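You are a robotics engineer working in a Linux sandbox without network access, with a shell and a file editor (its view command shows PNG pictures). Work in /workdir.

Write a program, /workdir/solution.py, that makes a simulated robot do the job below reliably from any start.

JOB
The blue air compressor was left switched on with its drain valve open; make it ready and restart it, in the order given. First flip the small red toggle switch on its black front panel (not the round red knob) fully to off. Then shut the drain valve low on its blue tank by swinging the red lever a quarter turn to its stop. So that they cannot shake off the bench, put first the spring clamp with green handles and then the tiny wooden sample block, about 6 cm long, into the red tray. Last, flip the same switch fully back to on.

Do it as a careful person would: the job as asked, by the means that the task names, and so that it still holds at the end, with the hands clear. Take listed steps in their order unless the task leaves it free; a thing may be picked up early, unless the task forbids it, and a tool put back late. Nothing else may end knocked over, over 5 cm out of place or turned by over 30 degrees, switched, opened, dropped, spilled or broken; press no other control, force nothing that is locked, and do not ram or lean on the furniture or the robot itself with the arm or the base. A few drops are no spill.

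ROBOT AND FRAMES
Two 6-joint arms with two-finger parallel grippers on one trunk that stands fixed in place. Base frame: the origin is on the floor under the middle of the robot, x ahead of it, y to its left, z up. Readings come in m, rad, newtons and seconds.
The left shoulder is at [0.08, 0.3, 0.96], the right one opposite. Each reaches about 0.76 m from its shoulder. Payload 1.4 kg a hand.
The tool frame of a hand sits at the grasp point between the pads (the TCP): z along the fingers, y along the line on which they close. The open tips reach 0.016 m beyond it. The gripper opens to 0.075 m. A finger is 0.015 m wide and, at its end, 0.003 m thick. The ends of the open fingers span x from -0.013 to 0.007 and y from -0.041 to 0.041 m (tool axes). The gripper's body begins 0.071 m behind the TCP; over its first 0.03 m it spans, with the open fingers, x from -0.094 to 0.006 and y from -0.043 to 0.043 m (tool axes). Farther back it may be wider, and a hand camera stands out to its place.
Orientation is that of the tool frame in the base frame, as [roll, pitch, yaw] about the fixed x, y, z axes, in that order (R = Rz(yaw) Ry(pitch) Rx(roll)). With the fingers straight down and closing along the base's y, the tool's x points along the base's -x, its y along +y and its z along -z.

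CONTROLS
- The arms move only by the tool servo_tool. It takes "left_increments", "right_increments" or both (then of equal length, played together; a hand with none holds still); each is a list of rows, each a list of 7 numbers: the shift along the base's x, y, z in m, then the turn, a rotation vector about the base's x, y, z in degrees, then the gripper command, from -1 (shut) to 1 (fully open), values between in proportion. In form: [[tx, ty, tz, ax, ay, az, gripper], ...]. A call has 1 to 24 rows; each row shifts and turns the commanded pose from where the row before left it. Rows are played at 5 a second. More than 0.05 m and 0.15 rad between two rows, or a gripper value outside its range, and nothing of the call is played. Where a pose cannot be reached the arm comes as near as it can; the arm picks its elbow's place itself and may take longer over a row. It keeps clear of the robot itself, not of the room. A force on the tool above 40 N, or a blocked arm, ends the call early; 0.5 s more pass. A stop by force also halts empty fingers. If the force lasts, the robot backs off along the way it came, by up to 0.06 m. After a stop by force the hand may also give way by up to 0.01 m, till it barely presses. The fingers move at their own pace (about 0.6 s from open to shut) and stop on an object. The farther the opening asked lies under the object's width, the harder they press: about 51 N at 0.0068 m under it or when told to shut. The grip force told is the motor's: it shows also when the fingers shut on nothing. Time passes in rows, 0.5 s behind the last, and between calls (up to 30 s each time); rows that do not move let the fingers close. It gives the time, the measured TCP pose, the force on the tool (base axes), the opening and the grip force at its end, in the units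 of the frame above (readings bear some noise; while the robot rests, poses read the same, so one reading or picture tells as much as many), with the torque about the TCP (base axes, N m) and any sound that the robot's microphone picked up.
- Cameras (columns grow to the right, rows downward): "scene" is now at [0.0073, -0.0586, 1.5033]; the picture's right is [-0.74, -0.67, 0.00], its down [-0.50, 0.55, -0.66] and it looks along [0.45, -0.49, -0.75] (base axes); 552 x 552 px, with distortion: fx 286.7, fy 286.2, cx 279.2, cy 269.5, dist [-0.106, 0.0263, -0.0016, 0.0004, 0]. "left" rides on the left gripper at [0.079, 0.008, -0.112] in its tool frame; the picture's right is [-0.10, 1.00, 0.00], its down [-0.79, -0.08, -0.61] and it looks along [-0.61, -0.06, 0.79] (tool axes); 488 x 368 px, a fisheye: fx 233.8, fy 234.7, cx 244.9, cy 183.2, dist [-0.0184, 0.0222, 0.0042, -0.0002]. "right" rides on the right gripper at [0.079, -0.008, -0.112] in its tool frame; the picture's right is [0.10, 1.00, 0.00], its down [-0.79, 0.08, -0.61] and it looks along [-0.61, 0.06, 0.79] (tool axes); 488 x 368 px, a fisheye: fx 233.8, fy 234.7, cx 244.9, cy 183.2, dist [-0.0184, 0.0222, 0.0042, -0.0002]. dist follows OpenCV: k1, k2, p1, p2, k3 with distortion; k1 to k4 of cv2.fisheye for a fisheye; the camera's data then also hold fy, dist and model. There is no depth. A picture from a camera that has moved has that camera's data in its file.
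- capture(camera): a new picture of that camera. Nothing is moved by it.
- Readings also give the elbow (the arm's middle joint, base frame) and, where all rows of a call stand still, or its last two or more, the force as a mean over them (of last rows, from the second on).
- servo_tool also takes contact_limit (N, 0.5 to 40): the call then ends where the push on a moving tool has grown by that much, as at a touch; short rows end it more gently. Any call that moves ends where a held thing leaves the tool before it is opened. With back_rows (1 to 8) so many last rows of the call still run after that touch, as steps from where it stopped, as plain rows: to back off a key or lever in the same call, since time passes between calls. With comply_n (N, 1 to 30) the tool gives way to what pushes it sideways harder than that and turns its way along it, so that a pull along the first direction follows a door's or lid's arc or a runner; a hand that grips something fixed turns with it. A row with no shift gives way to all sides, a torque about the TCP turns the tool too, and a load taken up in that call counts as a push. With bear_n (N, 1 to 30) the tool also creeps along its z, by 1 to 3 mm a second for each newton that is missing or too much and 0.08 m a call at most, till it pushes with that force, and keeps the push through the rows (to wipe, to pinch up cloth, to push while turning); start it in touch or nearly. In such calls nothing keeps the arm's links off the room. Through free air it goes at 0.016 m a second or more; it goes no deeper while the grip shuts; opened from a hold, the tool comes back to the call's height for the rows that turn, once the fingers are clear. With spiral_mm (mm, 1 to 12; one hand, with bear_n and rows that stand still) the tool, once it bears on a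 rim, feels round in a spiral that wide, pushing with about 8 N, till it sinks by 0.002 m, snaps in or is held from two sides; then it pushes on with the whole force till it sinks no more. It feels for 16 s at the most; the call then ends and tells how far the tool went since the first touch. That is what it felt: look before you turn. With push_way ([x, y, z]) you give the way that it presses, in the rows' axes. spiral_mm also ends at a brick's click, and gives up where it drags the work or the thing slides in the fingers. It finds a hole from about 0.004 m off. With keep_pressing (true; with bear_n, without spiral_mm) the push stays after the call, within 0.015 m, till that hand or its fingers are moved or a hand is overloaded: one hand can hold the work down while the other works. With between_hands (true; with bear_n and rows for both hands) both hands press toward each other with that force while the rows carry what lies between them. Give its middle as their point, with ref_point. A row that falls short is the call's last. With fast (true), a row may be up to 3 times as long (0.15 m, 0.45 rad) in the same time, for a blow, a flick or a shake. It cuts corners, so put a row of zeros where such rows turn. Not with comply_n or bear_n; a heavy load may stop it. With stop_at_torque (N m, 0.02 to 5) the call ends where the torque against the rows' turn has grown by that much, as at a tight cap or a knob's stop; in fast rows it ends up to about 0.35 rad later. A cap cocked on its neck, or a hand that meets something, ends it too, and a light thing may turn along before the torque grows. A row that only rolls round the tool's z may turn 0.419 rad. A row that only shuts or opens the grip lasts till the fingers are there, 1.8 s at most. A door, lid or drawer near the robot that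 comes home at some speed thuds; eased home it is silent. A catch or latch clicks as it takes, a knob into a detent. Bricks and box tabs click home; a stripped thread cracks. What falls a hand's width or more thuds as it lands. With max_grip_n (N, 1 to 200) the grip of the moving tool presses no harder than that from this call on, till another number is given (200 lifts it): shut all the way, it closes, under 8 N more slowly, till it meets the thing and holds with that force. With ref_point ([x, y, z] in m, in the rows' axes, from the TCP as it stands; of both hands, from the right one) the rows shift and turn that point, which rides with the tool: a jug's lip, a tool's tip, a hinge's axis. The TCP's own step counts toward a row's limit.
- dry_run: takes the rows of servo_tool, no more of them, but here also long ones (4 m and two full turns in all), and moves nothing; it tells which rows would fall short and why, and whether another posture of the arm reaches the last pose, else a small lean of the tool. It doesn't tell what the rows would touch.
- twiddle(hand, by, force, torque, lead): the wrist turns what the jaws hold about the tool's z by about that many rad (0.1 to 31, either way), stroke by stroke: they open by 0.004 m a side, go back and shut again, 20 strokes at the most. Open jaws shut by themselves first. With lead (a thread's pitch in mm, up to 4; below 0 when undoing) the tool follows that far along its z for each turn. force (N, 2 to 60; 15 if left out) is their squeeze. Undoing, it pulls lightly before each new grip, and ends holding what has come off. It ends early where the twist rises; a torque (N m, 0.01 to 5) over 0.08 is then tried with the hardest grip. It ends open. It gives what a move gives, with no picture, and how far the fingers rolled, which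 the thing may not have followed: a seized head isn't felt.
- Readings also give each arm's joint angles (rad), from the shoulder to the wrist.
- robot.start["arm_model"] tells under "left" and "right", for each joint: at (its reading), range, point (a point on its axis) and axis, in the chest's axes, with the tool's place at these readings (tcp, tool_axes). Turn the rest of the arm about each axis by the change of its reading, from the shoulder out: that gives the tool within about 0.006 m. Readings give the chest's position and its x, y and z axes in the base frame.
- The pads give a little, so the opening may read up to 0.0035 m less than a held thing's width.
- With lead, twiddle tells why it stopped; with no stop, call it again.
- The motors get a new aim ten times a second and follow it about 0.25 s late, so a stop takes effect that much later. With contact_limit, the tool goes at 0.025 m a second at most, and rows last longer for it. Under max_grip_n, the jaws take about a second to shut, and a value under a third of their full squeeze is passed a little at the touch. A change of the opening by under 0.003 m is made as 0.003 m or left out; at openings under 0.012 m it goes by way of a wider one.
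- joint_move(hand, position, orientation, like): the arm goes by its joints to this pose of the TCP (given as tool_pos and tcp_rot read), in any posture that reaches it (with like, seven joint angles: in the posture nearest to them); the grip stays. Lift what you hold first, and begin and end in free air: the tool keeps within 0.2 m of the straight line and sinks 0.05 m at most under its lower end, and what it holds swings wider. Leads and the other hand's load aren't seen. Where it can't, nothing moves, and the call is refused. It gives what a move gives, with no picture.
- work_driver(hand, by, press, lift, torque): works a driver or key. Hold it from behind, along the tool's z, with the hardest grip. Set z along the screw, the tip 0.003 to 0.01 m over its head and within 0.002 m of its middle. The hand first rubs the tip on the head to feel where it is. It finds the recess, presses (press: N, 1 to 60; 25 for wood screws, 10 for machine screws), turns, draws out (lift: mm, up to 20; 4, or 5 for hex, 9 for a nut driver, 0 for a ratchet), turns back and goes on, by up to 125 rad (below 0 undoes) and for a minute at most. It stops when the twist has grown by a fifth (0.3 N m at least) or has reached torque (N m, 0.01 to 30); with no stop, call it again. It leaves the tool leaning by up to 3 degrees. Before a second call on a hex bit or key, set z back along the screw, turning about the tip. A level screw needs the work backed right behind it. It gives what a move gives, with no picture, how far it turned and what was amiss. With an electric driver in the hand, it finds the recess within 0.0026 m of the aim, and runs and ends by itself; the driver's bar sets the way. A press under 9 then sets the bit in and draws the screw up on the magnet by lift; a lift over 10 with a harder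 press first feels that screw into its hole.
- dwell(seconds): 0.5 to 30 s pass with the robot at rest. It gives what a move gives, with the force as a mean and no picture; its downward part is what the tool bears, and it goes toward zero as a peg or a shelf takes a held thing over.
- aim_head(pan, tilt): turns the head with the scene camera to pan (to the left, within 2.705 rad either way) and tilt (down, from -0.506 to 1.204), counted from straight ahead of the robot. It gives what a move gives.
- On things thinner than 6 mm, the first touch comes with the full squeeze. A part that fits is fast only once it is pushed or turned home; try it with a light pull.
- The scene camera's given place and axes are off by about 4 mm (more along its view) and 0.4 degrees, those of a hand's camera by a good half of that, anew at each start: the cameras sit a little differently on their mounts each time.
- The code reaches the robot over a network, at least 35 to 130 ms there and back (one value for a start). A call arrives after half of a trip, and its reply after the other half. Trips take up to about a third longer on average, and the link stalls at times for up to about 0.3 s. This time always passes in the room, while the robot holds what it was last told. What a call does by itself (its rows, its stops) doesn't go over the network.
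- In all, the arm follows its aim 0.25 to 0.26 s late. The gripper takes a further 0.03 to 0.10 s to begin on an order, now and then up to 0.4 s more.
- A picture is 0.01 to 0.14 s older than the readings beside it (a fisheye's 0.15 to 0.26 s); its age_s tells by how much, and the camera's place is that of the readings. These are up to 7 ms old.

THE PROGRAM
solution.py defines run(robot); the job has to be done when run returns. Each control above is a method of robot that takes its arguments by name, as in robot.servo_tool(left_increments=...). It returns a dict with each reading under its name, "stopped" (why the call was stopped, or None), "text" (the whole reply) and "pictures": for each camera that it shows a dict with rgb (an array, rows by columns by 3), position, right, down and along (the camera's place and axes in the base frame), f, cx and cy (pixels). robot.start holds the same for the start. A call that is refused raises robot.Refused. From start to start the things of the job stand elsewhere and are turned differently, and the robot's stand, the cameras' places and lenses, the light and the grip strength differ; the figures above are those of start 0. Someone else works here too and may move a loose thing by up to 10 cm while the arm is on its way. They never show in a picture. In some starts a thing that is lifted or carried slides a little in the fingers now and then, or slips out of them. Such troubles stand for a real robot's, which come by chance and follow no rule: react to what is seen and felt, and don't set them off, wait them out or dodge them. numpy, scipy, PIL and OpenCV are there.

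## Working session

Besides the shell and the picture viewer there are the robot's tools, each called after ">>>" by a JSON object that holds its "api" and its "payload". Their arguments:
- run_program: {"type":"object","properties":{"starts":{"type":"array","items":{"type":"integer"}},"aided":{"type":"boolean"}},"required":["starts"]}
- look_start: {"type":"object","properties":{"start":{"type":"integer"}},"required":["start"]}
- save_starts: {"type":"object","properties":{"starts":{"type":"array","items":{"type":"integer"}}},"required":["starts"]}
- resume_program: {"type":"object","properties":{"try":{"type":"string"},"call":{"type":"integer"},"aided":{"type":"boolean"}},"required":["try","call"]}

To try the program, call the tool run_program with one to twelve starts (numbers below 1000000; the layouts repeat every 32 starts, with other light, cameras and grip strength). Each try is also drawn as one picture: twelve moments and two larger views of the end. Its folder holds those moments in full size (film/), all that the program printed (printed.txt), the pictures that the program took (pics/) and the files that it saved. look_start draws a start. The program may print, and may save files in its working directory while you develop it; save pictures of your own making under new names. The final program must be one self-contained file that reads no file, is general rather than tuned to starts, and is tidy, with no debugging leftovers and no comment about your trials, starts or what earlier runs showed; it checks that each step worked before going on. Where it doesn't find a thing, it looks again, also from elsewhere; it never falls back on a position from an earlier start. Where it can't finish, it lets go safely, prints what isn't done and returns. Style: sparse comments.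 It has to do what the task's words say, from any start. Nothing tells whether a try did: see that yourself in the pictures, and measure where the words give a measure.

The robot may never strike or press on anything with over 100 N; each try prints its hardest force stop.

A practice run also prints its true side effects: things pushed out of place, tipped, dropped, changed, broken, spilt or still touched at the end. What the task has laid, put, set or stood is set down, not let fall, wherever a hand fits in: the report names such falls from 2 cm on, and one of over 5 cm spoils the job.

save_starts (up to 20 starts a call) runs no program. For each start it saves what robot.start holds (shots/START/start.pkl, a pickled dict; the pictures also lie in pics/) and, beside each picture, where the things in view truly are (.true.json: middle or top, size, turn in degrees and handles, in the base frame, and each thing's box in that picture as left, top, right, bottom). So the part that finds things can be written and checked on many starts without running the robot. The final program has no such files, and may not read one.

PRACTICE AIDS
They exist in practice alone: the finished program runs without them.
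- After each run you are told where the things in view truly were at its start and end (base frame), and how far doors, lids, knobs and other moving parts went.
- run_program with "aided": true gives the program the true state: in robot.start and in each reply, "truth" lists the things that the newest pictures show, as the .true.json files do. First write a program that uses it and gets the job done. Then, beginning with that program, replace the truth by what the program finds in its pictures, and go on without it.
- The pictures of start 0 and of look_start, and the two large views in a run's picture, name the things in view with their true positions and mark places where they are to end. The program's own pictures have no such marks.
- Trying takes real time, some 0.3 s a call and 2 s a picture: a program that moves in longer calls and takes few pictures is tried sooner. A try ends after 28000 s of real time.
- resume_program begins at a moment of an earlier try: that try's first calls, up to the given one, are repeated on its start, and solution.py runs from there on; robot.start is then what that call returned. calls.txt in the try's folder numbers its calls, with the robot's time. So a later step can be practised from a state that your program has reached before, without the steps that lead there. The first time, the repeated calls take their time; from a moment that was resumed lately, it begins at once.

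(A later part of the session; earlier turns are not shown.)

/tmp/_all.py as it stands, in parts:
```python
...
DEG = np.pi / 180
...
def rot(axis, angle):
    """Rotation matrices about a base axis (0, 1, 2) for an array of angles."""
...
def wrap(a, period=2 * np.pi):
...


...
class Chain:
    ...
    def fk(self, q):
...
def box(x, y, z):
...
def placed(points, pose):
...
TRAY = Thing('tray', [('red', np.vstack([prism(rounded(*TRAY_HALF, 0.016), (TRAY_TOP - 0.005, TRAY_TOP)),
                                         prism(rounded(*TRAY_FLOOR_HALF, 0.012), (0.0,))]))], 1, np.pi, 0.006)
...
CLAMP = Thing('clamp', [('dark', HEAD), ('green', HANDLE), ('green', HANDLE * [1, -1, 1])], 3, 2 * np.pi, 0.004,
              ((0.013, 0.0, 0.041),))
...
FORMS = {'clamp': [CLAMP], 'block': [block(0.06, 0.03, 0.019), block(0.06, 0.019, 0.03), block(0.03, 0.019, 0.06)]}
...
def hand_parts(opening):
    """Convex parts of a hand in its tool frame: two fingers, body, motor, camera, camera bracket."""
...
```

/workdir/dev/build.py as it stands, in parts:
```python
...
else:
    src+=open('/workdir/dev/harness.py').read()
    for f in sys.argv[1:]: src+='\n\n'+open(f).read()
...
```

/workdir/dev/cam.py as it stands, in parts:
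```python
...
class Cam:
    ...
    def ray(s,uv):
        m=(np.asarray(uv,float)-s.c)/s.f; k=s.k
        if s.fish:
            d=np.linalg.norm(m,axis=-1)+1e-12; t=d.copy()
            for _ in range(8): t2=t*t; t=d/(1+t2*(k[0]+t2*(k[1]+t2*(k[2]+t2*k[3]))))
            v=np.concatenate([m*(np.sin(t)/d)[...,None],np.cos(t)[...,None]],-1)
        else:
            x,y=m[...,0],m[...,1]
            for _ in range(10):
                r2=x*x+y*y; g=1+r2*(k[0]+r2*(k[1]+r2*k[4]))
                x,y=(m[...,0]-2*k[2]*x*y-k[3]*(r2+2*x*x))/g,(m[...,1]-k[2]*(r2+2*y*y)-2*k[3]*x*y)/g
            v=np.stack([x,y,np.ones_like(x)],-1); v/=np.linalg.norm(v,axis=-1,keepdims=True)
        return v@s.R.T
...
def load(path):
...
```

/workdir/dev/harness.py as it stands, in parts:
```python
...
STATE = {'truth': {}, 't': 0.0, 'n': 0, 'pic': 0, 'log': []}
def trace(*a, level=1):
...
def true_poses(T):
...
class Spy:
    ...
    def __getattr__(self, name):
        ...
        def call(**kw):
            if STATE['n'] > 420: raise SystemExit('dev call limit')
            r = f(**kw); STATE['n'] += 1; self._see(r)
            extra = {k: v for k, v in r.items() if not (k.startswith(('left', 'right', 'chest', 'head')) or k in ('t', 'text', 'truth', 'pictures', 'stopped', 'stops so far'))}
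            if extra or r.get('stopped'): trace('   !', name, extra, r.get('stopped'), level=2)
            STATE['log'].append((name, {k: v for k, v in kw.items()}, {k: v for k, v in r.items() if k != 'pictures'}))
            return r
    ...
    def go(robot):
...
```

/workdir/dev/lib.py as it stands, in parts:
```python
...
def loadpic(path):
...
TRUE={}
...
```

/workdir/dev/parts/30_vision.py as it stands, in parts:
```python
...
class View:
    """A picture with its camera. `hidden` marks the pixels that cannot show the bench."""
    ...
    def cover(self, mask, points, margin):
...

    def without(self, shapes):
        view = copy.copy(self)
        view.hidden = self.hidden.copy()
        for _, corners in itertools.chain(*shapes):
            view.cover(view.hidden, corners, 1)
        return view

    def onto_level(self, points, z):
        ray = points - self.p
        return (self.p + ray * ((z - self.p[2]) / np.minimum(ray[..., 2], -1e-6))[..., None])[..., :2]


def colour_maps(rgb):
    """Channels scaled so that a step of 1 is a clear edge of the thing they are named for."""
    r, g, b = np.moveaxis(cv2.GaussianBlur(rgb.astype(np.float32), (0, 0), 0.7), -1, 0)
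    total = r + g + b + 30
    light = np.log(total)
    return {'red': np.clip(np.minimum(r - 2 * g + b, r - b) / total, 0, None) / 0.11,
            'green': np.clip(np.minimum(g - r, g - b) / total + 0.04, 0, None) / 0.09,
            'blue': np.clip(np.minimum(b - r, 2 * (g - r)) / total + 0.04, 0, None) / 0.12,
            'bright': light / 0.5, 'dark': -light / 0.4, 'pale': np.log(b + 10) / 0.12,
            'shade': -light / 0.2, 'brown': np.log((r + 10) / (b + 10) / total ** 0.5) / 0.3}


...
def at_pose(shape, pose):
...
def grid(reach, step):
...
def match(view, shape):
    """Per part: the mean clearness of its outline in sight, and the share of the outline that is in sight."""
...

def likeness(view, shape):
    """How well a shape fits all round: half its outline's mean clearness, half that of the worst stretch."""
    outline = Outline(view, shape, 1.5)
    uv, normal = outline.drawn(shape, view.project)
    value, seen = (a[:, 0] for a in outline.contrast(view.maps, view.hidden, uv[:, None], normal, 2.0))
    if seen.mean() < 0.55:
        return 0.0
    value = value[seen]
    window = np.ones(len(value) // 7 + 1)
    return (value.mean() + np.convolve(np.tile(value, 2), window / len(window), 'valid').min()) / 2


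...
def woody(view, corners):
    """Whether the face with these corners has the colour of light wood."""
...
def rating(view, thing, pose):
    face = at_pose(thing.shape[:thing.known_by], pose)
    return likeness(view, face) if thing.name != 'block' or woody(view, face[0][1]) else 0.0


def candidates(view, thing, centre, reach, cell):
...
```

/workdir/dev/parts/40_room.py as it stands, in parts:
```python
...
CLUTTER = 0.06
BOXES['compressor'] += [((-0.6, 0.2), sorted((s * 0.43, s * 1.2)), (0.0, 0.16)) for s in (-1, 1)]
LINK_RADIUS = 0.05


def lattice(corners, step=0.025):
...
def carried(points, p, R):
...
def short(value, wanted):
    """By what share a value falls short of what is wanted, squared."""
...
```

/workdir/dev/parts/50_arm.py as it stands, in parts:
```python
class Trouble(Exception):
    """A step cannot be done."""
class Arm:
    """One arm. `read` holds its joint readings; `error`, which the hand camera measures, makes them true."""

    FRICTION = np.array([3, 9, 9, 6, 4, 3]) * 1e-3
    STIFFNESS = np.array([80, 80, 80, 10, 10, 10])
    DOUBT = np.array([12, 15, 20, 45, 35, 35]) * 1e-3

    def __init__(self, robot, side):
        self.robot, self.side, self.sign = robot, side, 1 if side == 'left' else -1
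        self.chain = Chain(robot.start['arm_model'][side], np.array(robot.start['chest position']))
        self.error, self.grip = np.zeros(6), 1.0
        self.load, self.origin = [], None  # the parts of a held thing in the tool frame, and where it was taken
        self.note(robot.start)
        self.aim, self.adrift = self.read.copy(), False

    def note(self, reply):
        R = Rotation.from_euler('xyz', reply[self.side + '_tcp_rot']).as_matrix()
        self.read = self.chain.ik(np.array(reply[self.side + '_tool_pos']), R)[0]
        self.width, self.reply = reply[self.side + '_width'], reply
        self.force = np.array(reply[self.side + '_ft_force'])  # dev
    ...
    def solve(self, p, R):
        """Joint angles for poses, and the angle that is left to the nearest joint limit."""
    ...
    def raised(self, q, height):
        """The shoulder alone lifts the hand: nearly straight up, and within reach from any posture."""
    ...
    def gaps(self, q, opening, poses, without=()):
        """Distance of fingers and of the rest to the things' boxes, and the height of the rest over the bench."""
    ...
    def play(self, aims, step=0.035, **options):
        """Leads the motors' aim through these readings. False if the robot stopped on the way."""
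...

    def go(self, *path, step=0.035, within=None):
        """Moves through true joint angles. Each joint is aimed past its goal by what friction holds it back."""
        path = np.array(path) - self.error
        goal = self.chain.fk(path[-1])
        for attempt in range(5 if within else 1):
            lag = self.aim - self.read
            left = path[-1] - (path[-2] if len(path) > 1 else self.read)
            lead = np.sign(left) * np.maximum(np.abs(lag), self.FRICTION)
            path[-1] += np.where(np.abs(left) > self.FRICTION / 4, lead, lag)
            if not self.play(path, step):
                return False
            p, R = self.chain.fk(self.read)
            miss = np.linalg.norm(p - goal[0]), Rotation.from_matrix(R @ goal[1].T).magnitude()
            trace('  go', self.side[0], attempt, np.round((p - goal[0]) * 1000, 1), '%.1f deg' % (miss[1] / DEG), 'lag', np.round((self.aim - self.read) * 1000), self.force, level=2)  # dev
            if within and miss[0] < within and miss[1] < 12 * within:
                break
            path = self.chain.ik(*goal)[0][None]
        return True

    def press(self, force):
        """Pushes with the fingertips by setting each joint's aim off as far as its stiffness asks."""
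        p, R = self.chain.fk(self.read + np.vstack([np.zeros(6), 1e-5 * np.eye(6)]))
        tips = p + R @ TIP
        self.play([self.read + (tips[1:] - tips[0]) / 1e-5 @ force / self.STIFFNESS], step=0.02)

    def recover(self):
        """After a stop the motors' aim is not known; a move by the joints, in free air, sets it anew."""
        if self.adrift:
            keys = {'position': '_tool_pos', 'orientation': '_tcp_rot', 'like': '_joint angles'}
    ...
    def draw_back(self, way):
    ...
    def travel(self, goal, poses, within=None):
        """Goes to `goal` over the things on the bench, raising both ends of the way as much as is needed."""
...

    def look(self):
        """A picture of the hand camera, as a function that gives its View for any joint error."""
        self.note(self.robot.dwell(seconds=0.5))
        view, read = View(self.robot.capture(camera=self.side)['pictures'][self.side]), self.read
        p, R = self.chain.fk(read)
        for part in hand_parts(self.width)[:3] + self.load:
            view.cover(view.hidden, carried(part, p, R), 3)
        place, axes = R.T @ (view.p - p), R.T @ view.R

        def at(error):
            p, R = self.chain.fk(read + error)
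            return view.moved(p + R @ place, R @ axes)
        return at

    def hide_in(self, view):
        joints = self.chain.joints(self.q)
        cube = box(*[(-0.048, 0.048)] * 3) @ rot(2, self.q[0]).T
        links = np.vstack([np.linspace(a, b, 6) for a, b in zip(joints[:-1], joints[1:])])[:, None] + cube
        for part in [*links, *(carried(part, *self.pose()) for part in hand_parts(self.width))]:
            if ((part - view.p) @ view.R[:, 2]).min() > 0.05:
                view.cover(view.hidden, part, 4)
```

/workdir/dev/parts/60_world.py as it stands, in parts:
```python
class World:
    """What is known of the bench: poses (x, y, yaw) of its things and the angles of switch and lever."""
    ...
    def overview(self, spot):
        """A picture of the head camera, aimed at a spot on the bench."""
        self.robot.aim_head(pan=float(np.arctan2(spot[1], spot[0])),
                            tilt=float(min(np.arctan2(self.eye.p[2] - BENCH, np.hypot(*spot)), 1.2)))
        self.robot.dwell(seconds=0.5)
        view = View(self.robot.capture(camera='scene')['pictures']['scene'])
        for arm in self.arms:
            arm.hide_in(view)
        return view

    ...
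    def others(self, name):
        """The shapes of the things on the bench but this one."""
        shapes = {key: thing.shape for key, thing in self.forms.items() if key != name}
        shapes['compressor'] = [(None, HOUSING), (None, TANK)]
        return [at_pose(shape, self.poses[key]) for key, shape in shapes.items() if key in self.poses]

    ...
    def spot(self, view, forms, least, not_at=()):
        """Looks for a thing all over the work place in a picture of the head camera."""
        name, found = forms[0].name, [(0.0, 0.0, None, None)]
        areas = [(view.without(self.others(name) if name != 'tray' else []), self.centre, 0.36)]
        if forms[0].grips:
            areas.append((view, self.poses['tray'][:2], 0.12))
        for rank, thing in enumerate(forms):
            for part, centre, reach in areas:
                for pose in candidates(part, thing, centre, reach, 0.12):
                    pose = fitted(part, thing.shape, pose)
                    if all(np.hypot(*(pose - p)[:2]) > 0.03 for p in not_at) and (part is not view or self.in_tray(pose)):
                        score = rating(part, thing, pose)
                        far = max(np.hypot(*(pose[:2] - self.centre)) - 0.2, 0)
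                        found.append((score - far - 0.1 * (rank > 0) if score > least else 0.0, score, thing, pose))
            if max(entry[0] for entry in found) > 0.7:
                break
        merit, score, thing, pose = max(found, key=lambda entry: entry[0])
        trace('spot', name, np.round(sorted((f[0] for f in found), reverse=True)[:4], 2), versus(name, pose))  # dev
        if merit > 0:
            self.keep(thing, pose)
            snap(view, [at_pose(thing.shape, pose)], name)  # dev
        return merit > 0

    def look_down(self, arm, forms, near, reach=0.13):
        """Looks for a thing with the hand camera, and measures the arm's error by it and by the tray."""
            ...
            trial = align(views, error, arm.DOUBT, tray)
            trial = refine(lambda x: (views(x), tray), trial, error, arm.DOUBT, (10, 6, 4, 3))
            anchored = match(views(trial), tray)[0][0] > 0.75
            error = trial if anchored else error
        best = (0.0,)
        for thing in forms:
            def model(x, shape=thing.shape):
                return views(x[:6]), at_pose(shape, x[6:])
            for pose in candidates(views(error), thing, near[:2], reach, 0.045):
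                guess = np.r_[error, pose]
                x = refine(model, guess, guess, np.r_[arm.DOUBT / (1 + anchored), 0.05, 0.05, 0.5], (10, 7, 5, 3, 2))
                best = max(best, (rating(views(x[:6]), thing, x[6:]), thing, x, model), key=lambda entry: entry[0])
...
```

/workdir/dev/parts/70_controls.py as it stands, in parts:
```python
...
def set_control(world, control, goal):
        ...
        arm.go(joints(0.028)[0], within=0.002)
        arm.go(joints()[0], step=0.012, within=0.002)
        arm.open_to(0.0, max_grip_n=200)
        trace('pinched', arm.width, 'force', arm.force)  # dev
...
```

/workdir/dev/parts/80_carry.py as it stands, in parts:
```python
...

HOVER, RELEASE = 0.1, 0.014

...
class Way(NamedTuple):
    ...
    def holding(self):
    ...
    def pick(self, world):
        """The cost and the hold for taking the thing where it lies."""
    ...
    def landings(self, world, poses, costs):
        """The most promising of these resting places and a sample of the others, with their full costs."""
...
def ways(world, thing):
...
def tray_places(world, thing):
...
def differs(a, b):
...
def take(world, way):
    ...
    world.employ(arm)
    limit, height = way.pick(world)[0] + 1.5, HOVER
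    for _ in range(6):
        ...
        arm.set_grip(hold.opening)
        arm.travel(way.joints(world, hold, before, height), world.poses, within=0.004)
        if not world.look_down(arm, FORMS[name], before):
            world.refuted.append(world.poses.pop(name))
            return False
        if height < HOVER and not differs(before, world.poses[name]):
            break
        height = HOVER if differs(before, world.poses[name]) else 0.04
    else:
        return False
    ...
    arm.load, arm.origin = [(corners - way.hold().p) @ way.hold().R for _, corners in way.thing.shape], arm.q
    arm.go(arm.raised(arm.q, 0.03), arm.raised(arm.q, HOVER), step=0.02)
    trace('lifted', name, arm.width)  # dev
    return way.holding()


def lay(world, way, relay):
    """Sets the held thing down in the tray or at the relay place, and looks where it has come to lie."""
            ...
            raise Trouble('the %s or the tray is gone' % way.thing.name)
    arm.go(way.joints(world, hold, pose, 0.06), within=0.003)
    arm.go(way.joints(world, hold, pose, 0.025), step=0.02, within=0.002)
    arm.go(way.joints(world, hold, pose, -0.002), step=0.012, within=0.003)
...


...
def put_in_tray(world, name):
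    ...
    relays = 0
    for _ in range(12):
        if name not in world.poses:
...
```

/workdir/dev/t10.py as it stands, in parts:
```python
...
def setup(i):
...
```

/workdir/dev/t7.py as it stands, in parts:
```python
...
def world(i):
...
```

```bash
cd /workdir && python - <<'E'
s=open('dev/parts/50_arm.py').read()
s=s.replace("FRICTION = np.array([3, 9, 9, 6, 4, 3]) * 1e-3","FRICTION = np.array([4, 14, 8, 6, 5, 3]) * 1e-3")
s=s.replace('''        self.aim, self.adrift = self.read.copy(), False

    def note''','''        self.aim, self.adrift = self.read.copy(), False
        self.drag = np.array([-self.FRICTION, self.FRICTION])  # how far each joint trails its aim, either way
        view, (p, R) = View(robot.start['pictures'][side]), self.pose()
        self.camera = view.moved(R.T @ (view.p - p), R.T @ view.R)

    def note''',1)
a=s.index("    def go(self"); b=s.index("    def press")
s=s[:a]+'''    def go(self, *path, step=0.035, within=None):
        """Moves through true joint angles, each aimed ahead by what friction holds it back. False if it is blocked."""
        path = np.array(path) - self.error
        goal = self.chain.fk(path[-1])
        for attempt in range(5 if within else 1):
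            start, lead, aims = self.read, self.aim - self.read, []
            for a, b in zip([start, *path], path):
                lead = np.select([b - a > 0.002, b - a < -0.002],
                                 [np.maximum(lead, self.drag[1]), np.minimum(lead, self.drag[0])], lead)
                aims += [a + lead, b + lead]
            if not self.play(aims, step):
                return False
            lag, moved = self.aim - self.read, self.read - start
            p, R = self.chain.fk(self.read)
            miss = np.linalg.norm(p - goal[0]), Rotation.from_matrix(R @ goal[1].T).magnitude()
            trace('  go', self.side[0], attempt, np.round((p - goal[0]) * 1000, 1), '%.1f deg' % (miss[1] / DEG), 'moved', np.round(moved * 1000), 'lag', np.round(lag * 1000), level=2)  # dev
            if (np.abs(lag) > 0.045 + self.FRICTION).any():
                trace('BLOCKED')  # dev
                self.play([self.read])
                return False
            if len(path) == 1 and np.abs(moved).max() < 0.4:
                self.drag += 0.5 * (lag - self.drag) * (np.outer([-1, 1], moved) > 0.003)
            if within and miss[0] < within and miss[1] < 12 * within:
                break
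            path = path[-1:]
        return True

'''+s[b:]
a=s.index("    def look(self"); b=s.index("    def hide_in")
s=s[:a]+'''    def views(self, view):
        """A picture of the hand camera as a function that gives its View for any joint angles."""
        view = view.moved(self.camera.p, self.camera.R).without(hand_parts(self.width)[:3] + self.load, 4)

        def at(q):
            p, R = self.chain.fk(q)
            return view.moved(p + R @ view.p, R @ view.R)
        return at

    def look(self):
        """A new picture, as a function that gives its View for any joint error."""
        self.note(self.robot.dwell(seconds=0.5))
        at, read = self.views(View(self.robot.capture(camera=self.side)['pictures'][self.side])), self.read
        return lambda error: at(read + error)

    def vantage(self, q, shape, poses):
        """Joint angles that hover near `q` and bring as much of a shape into sight as can be."""
        (p, R), at = self.chain.fk(q), self.views(self.camera)
        shift, height = np.array(list(itertools.product((-0.03, 0.0, 0.03, 0.06, 0.09), (HOVER, HOVER + 0.03)))).T
        q, spare = self.solve(p + np.outer(shift, R[:, 0] * [1, 1, 0]) / np.hypot(*R[:2, 0]), R)
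        q = self.raised(q, height)
        fingers, rest, height_of_rest = self.gaps(q, 0.075, poses)
        sight = [np.mean([match(view.moved(view.p + [*off, 0], view.R), shape)[1] for off in grid(0.02, 0.02)[::2]])
                 for view in map(at, q)]
        cost = 2 * height + np.abs(shift) / 2 + 2 * short(np.minimum(fingers, rest), 0.035) + (spare < 0.04) * 10
        return q[(cost + short(height_of_rest, CLUTTER) - sight).argmin()]

'''+s[b:]
open('dev/parts/50_arm.py','w').write(s)

s=open('dev/parts/40_room.py').read()
s=s.replace("LINK_RADIUS = 0.05\n","LINK_RADIUS = 0.05\nHOVER = 0.1\n")
open('dev/parts/40_room.py','w').write(s)

s=open('dev/parts/30_vision.py').read()
a=s.index("    def without"); b=s.index("    def onto_level")
s=s[:a]+'''    def without(self, parts, margin):
        """The same view with these convex parts hidden."""
        view = copy.copy(self)
        view.hidden = self.hidden.copy()
        for corners in parts:
            view.cover(view.hidden, corners, margin)
        return view

'''+s[b:]
s=s.replace("'dark': -light / 0.4","'dark': -np.log(r + 15) / 0.35")
s=s.replace("def likeness(view, shape):","def likeness(view, shape, least_sight):").replace("if seen.mean() < 0.55:","if seen.mean() < least_sight:")
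s=s.replace("return likeness(view, face) if thing.name != 'block' or woody(view, face[0][1]) else 0.0","""if thing.name == 'block' and not woody(view, face[0][1]):
        return 0.0
    return likeness(view, face, 0.25 if thing is TRAY and view.fisheye else 0.55)""")
open('dev/parts/30_vision.py','w').write(s)

s=open('dev/parts/50_arm.py').read()
a=s.index("    def hide_in")
s=s[:a]+'''    def hidden_in(self, view):
        joints = self.chain.joints(self.q)
        cube = box(*[(-0.048, 0.048)] * 3) @ rot(2, self.q[0]).T
        links = np.vstack([np.linspace(a, b, 6) for a, b in zip(joints[:-1], joints[1:])])[:, None] + cube
        parts = [*links, *(carried(part, *self.pose()) for part in hand_parts(self.width))]
        return view.without([part for part in parts if ((part - view.p) @ view.R[:, 2]).min() > 0.05], 4)
'''
open('dev/parts/50_arm.py','w').write(s)

s=open('dev/parts/60_world.py').read()
s=s.replace("            arm.hide_in(view)\n","            view = arm.hidden_in(view)\n")
s=s.replace('''"""The shapes of the things on the bench but this one."""''','''"""The parts of the things on the bench but this one."""''')
s=s.replace("return [at_pose(shape, self.poses[key]) for key, shape in shapes.items() if key in self.poses]","return [placed(corners, self.poses[key]) for key in shapes.keys() & self.poses for _, corners in shapes[key]]")
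s=s.replace("view.without(self.others(name) if name != 'tray' else [])","view.without(self.others(name) if name != 'tray' else [], 1)")
s=s.replace("for pose in candidates(views(error), thing, near[:2], reach, 0.045):","for pose in [near, *candidates(views(error), thing, near[:2], reach, 0.045)]:")
open('dev/parts/60_world.py','w').write(s)

s=open('dev/parts/80_carry.py').read()
s=s.replace("HOVER, RELEASE = 0.1, 0.014","RELEASE = 0.014")
s=s.replace('''        arm.travel(way.joints(world, hold, before, height), world.poses, within=0.004)
''','''        if near:
            arm.travel(way.joints(world, hold, before, 0.04), world.poses, within=0.004)
        else:
            arm.travel(arm.vantage(way.joints(world, hold, before), at_pose(way.thing.shape, before), world.poses), world.poses)
''')
s=s.replace("limit, height = way.pick(world)[0] + 1.5, HOVER","limit, near = way.pick(world)[0] + 1.5, False")
s=s.replace('''        if height < HOVER and not differs(before, world.poses[name]):
            break
        height = HOVER if differs(before, world.poses[name]) else 0.04
''','''        if near and not differs(before, world.poses[name]):
            break
        near = not differs(before, world.poses[name])
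''')
a=s.index("def lay("); b=s.index("    arm.go(way.joints(world, hold, pose, 0.06), within=0.003)")
s=s[:a]+'''def berth(world, way, like=None):
    """The best pose in the tray for the held thing; of equal ones, that most like a former choice."""
    poses, costs = way.landings(world, *tray_places(world, way.thing))
    if costs.min(initial=np.inf) == np.inf:
        raise Trouble('no room for the %s in the tray' % way.thing.name)
    if like is not None:
        costs += 3 * np.linalg.norm((poses - like)[:, :2], axis=1) + 0.5 * np.abs(wrap(poses[:, 2] - like[2]))
    trace('berth', np.round(poses[costs.argmin()] - world.poses['tray'], 3), '%.2f' % costs.min())  # dev
    return poses[costs.argmin()]


def lay(world, way, relay):
    """Sets the held thing down in the tray or at the relay place, and looks where it has come to lie."""
    arm, hold = way.arm, way.hold()
    pose = berth(world, way) if relay is None else relay
    for _ in range(3 * (relay is None)):
        tray, before = world.poses['tray'], pose
        arm.travel(arm.vantage(way.joints(world, hold, pose), at_pose(TRAY.shape, tray), world.poses), world.poses)
        if not world.look_down(arm, [TRAY], tray):
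            raise Trouble('the tray is not where it was')
        pose = berth(world, way, pose)
        if not differs(tray, world.poses['tray']) and abs(wrap(pose[2] - before[2])) < 0.6:
            break
    arm.travel(way.joints(world, hold, pose, 0.08), world.poses, within=0.003)
    if not way.holding():
        raise Trouble('the %s slipped' % way.thing.name)
'''+s[b+len("    arm.go(way.joints(world, hold, pose, 0.06), within=0.003)\n"):]
s=s.replace('''    arm.go(arm.raised(arm.q, 0.03), arm.raised(arm.q, HOVER), step=0.02)
    world.look_down(arm, FORMS[way.thing.name], pose)''','''    down = arm.q
    arm.go(arm.raised(down, 0.08), step=0.02)
    arm.travel(arm.vantage(down, at_pose(way.thing.shape, pose), world.poses), world.poses)
    world.look_down(arm, FORMS[way.thing.name], pose)''')
s=s.replace("arm.go(arm.raised(arm.q, 0.03), arm.raised(arm.q, HOVER), step=0.02)","arm.go(arm.raised(arm.q, HOVER), step=0.02)")
s=s.replace("for _ in range(12):","for _ in range(8):")
open('dev/parts/80_carry.py','w').write(s)

s=open('dev/parts/70_controls.py').read()
s=s.replace('''        arm.go(joints()[0], step=0.012, within=0.002)
''','''        if not arm.go(joints()[0], step=0.012, within=0.002):
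            arm.draw_back(0.03)
            continue
''')
open('dev/parts/70_controls.py','w').write(s)

s=open('dev/harness.py').read()
s=s.replace("            STATE['log'].append(","            if name == 'capture': STATE['pic'] = r\n            if name == 'dwell': STATE['dwell'] = r\n            STATE['log'].append(")
s+='''

_look_down = World.look_down


def _recorded(self, arm, forms, near, *a):
    state = dict(poses=dict(self.poses), side=arm.side, error=arm.error.copy(), load=list(arm.load), name=forms[0].name, near=near.copy())
    out = _look_down(self, arm, forms, near, *a)
    state.update(pic={'pictures': STATE['pic']['pictures']}, dwell={k: v for k, v in STATE['dwell'].items() if k != 'pictures'}, true=true_poses(STATE['truth']))
    pickle.dump(state, open('look_%03d.pkl' % STATE['n'], 'wb'))
    return out


World.look_down = _recorded
'''
open('dev/harness.py','w').write(s)
E
cat > dev/t12.py <<'E'
from lib import *
from t10 import setup
import lib
# emulate the looks of run 011 from its saved pictures
R='/workdir/runs/011_start9'; log=pickle.load(open(R+'/log.pkl','rb'))
pics=sorted(glob.glob(R+'/pics/*_right.json'),key=lambda f:int(os.path.basename(f).split('_')[0]))[1:]
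caps=[n for n,(name,kw,r) in enumerate(log) if name=='capture' and kw['camera']=='right']
class Rep:
    def dwell(s,**k): return s.d
    def capture(s,**k): return {'pictures':{'right':s.p}}
for n,f in list(zip(caps,pics))[9:15]:
    w=setup(9); a=w.arms[1]; r=Rep(); r.d=log[n-1][2]; r.p=loadpic(f[:-5]); a.robot=r; lib.TRUE.update(w.poses)
    held=r.d['right_width']<0.05
    if held:
        way=[x for x in ways(w,CLAMP) if x.arm is a and abs(x.lean+24*DEG)<.01 and x.heading==0][0]; a.load=[(c-way.hold().p)@way.hold().R for _,c in CLAMP.shape]
    t0=time.time(); print(n+1,end=' '); w.look_down(a,[TRAY] if held else [CLAMP],w.poses['tray' if held else 'clamp']); print('   %.1fs'%(time.time()-t0))
E
cd dev && python t12.py; cd .. && python dev/build.py
```

```text
102 look clamp right 0.74  [ 1. -5. -5. -1.  0. -0.] dp [0. 1. 4.] change [ 0. -0.  0.] off 0 -0 0
   0.9s
105 look clamp right 0.65  [ 2. -3. -3. -0. -9.  1.] dp [-1.  3.  3.] change [ 0. -0. -0.] off 0 -0 -0
   0.8s
115 look tray right 1.00  [  3.  -1.  -1.   2.  16. -13.] dp [ 1. -2.  1.] change [-0. -0. -0.] off -0 -0 -0
   0.3s
127 look clamp right 0.66  [ 2. -5. -5.  2. -5. -5.] dp [-1.  2.  4.] change [ 0. -0. -0.] off 0 -0 -0
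   0.9s
130 look clamp right 0.67  [ 4. -4. -3.  3. -8. -5.] dp [-2.  3.  3.] change [ 1. -0. -0.] off 1 -0 -0
   0.8s
140 look tray right 1.00  [  3.  -0.   0.   5.  20. -14.] dp [-0. -2. -0.] change [ 0. -1. -1.] off 0 -1 -1
   0.3s
1403 lines
```

>>> {"api": "run_program", "payload": {"starts": [9], "aided": true}}

```text
start 9: the program ran to its end; ended at 250 s after 175 calls; force stops 0; side effects: none; picture: runs/012_start9/film.png
truly, at the start (base frame, m): compressor switch middle [0.731, -0.07, 1.064], turned to 24.0 degrees (shut -24.0, open 24.0); tank drain valve middle [0.737, -0.04, 0.951], turned to 90.0 degrees (shut 0.0, open 90.0); spring clamp middle [0.495, 0.056, 0.89], turned -124.0 degrees; reject tray middle [0.558, -0.195, 0.91], turned 90.0 degrees; oak sample middle [0.361, -0.164, 0.889], turned -140.0 degrees; vise screw middle [0.251, 0.518, 0.888], turned to 3547.5 degrees (shut 0.0, open 7200.0); newel block middle [0.53, 0.25, 0.924], turned -10.0 degrees; brad nailer middle [0.537, -0.445, 0.906], turned 90.0 degrees; nailer magazine middle [0.56, -0.351, 0.904], slid to 0.0 (shut 0.0, open 0.11); vise jaw middle [0.32, 0.55, 0.955], slid to 0.0493 (shut 0.0, open 0.1); spring clamp handle middle [0.458, 0.071, 0.89], turned to -0.0 degrees (shut 0.0, open 38.0); pulls drawer middle [0.564, -0.273, 0.761], slid to 0.0 (shut 0.0, open 0.328); hinges drawer middle [0.564, 0.343, 0.761], slid to 0.0 (shut 0.0, open 0.328)
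truly, at the end (base frame, m): compressor switch middle [0.731, -0.07, 1.064], turned to 24.0 degrees (shut -24.0, open 24.0); tank drain valve middle [0.738, -0.06, 0.931], turned to -0.0 degrees (shut 0.0, open 90.0); spring clamp middle [0.571, -0.197, 0.894], turned -105.0 degrees; reject tray middle [0.555, -0.198, 0.91], turned 90.0 degrees; oak sample middle [0.361, -0.164, 0.889], turned -140.0 degrees; vise jaw middle [0.32, 0.55, 0.955], slid to 0.0493 (shut 0.0, open 0.1); nailer trigger middle [0.494, -0.465, 0.906], slid to -0.0 (shut 0.0, open 0.006); brad nailer middle [0.537, -0.445, 0.906], turned 90.0 degrees; vise screw middle [0.251, 0.518, 0.888], turned to 3547.5 degrees (shut 0.0, open 7200.0); nailer safety nose middle [0.44, -0.342, 0.906], slid to -0.0 (shut 0.0, open 0.006); newel block middle [0.53, 0.25, 0.924], turned -10.0 degrees; nailer magazine middle [0.56, -0.351, 0.904], slid to 0.0 (shut 0.0, open 0.11); niche back middle [0.43, -0.8, 0.886], turned -93.0 degrees; nailer magazine catch middle [0.625, -0.336, 0.906], turned to -0.0 degrees (shut 0.0, open 14.0)
truly, parts that move: compressor switch turns from -24 (shut) to 24 (open) degrees: 24 at the start, -24 to 24 on the way, 24 at the end; tank drain valve turns from 0 (shut) to 90 (open) degrees: 90 at the start, -0 to 90 on the way, -0 at the end; vise screw turns from 0 (shut) to 7200 (open) degrees: 3547.5 at the start, 3547.5 to 3547.5 on the way, 3547.5 at the end; nailer magazine slides from 0 (shut) to 110 (open) mm: 0 at the start, 0 to 0 on the way, 0 at the end; vise jaw slides from 0 (shut) to 100 (open) mm: 49.3 at the start, 49.3 to 49.3 on the way, 49.3 at the end; spring clamp handle turns from 0 (shut) to 38 (open) degrees: -0 at the start, -0 to -0 on the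 way, -0 at the end; pulls drawer slides from 0 (shut) to 328 (open) mm: 0 at the start, 0 to 0 on the way, 0 at the end; hinges drawer slides from 0 (shut) to 328 (open) mm: 0 at the start, 0 to 0 on the way, 0 at the end
Done: switch off
Done: drain valve shut
Done: clamp into the tray
Done: block into the tray
Done: switch on
```

```bash
cd /workdir && cat > dev/tr.sh <<'E'
#!/bin/bash
# tr.sh run [from to]: short trace
f=$(ls -d /workdir/runs/$1* | head -1)/trace.txt
if [ -n "$2" ]; then awk -F'[][ ]+' -v a=$2 -v b=$3 '$2>=a && $2<=b' $f | grep -v capture | cut -c1-175
else grep -v ' go \|capture\|travel\|twist' $f | sed 's/ \[ *-\?[0-9]*\.\( \+-\?[0-9]*\.\)\{5\}\] dp/ dp/' | cut -c1-150; fi
E
chmod +x dev/tr.sh; dev/tr.sh $(ls runs | tail -1)
```

```text
[ 11  21.4] spot tray [1. 0. 0. 0.] off 5 -0 -1
[ 11  21.4] spot timber [0.67 0.66 0.   0.  ] off 4 2 0
[ 11  21.4] spot clamp [0.7 0.7 0.  0. ] off 5 0 -0
[ 11  21.4] spot block [0.74 0.   0.   0.  ] off 1 -4 -1
[ 11  21.4] stroke switch right from 24: cost 1.30 ypr [ -0.   2. -85.] sw 0 lead 22 turn 11 open 0.037 gaps [ 4. 33. 93.]
[ 15  38.7] panel right dp [ 5. -0. -1.] angles [27.5 88.8] true 23.9 90.0 [1.  1.  0.7 1.  0.  0.  0.5] [1. 1.]
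[ 18  41.0] panel right dp [ 5.  4. -1.] angles [25.2 88.1] true 23.9 90.0 [1.  1.  0.8 1.  0.  0.  0.5] [1. 1.]
[ 22  46.0] pinched 0.007 force [-4.7 -1.7  0.8]
[ 26  49.8]    ! servo_tool {'heard': 'click'} None
[ 28  51.9] pressed [ 3. 27.  5. 73.  6. 11.] [7.5 3.6 3.5]
[ 33  56.6] panel right dp [ 5.  2. -2.] angles [-29.1  88.5] true -24.0 90.0 [1.  1.  0.9 1.  0.  0.  0.5] [1. 1.]
[ 33  56.6] stroke valve right from 89: cost 5.83 ypr [   0.   12. -100.] sw 1 lead 78 turn 46 open 0.071 gaps [ 5.  6. 19.]
[ 36  61.9] panel right dp [ 6.  0. -2.] angles [-24.6  89.5] true -24.0 90.0 [1.  1.  0.9 0.9 1.  0.  0.5] [1. 1.]
[ 41  66.3] panel right dp [ 6.  1. -3.] angles [-24.1  89.3] true -24.0 90.0 [0.9 1.  0.9 1.  0.8 0.  0.4] [1. 1.]
[ 44  70.4] BLOCKED
[ 46  72.5] stroke valve right from 89: cost 5.40 ypr [   0.   12. -100.] sw 1 lead 79 turn 46 open 0.071 gaps [ 5.  7. 19.]
[ 49  75.1] panel right dp [ 6. -0. -3.] angles [-25.9  89.2] true -24.0 90.0 [1.  1.  0.8 0.9 1.  0.  0.6] [1. 1.]
[ 56  81.5] panel right dp [ 5.  2. -2.] angles [-28.5  89.3] true -24.0 90.0 [0.9 1.  0.9 1.  0.8 0.  0.4] [1. 1.]
[ 60  86.6] pinched 0.0525 force [-4.5 -1.7  0.6]
[ 74 101.2] panel right dp [ 5.  0. -2.] angles [-25.2  48.1] true -24.0 49.1 [1.  1.  1.  0.9 0.9 0.  0.6] [1. 1.]
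[ 74 101.2] stroke valve right from 48: cost 4.25 ypr [  0.  12. -88.] sw 1 lead 50 turn 29 open 0.071 gaps [ 5.  6. 18.]
[ 77 104.4] panel right dp [ 4.  4. -2.] angles [-26.5  48.5] true -24.0 49.1 [1.  1.  0.7 0.9 0.6 0.  0.6] [1. 1.]
[ 84 110.7] panel right dp [ 5.  3. -1.] angles [-29.7  47.7] true -24.0 49.1 [1.  1.  0.  0.7 0.6 0.  0.5] [1. 1.]
[ 92 120.2] pinched 0.0148 force [ 6.1  3.1 -0.1]
[100 127.5] panel right dp [ 4.  1. -2.] angles [-24.7  -0.8] true -24.0 -0.0 [1.  1.  0.8 0.9 0.9 0.  0.6] [1.  0.9]
[105 137.7] spot tray [1. 0. 0. 0.] off 6 -0 0
[105 137.7] spot clamp [0.7 0.7 0.  0. ] off 5 1 -0
[105 137.7] carry clamp right cost 1.94 pick 0.38 lay 1.57 (best 1.57) lean -24 width 0.041  
[108 151.5] look clamp right 0.79  dp [5. 2. 3.] change [0. 0. 1.] off 5 1 0
[112 155.9] look clamp right 0.63  dp [4. 3. 3.] change [ 0. -1.  0.] off 6 0 1
[119 164.8] gripped clamp 0.0414 [0. 1. 1.] [-1.  -2.6  0. ]
[120 166.7] lifted clamp 0.0414
[120 166.7] berth [-0.022  0.011  3.142] 1.90
[123 173.9] look tray right 0.98  dp [ 4.  2. -2.] change [-0. -2.  0.] off 6 -3 0
[123 173.9] berth [-0.011 -0.     2.88 ] 2.26
[130 185.1] down 0.0414 [-0.  1. -1.] [-2.4 -0.5 -0.3]
[135 190.0] look clamp right 0.80 anchored dp [5. 3. 1.] change [ 6. -1. -0.] off 9 3 0
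[139 197.7] spot tray [1. 0. 0. 0.] off 6 -0 -0
[139 197.7] spot block [0.75 0.   0.   0.  ] off 1 -4 -1
[139 197.7] carry block right cost 2.23 pick 0.88 lay 1.35 (best 1.35) lean -24 width 0.060  
[142 206.4] look block right 0.86 anchored dp [ 5. -0. 11.] change [5. 2. 0.] off 6 -2 -1
[145 210.2] look block right 0.68 anchored dp [3. 3. 7.] change [119.  49.  75.] off 125 48 75
[145 210.2] stroke switch right from -24: cost 0.73 ypr [  5.  -2. -85.] sw 0 lead 22 turn 17 open 0.037 gaps [  2.  56. 116.]
[149 219.6] panel right dp [-0.  4. -0.] angles [-22.7  -1.2] true -24.0 -0.0 [1.  1.  1.  1.  0.  0.  0.5] [0.9 1. ]
[156 225.9] panel right dp [-0.  3. -0.] angles [-21.7  -1. ] true -24.0 -0.0 [1.  1.  1.  1.  0.  0.  0.4] [1. 1.]
[161 231.9] pinched 0.007 force [-4.  -1.1  0.7]
[166 237.2]    ! servo_tool {'heard': 'click'} None
[168 239.2] pressed [  2. -27. -12. -40.   7. -10.] [-7.4 -4.4 -4.8]
[173 243.8] panel right dp [ 1.  0. -0.] angles [27.   0.6] true 24.0 -0.0 [1.  1.  1.  1.  0.  0.  0.4] [0.8 1. ]
```

```bash
cd /workdir; ls dev dev/parts runs; wc -l dev/parts/*
```

```text
dev:
ba.py
blk.py
build.py
cam.py
exp2.py
exp3.py
exp4.py
exp5.py
exp6.py
front.py
grip.py
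harness.py
kin.py
lib.py
mont.py
parts
sheet.py
t10.py
t11.py
t12.py
t2.py
t3.py
t4.py
t5.py
t6.py
t7.py
t8.py
t9.py
t_kin.py
tab.py
tab2.py
tr.sh

dev/parts:
00_head.py
10_kin.py
20_shapes.py
30_vision.py
40_room.py
50_arm.py
60_world.py
70_controls.py
80_carry.py
90_run.py

runs:
003_start4
004_start4
005_start4
006_start1
006_start4
006_start6
007_start4
007_start9
008_start0
008_start4
008_start7
008_start9
011_start9
012_start9
   15 dev/parts/00_head.py
   75 dev/parts/10_kin.py
   94 dev/parts/20_shapes.py
  286 dev/parts/30_vision.py
   61 dev/parts/40_room.py
  199 dev/parts/50_arm.py
  152 dev/parts/60_world.py
  140 dev/parts/70_controls.py
  259 dev/parts/80_carry.py
   27 dev/parts/90_run.py
 1308 total
```

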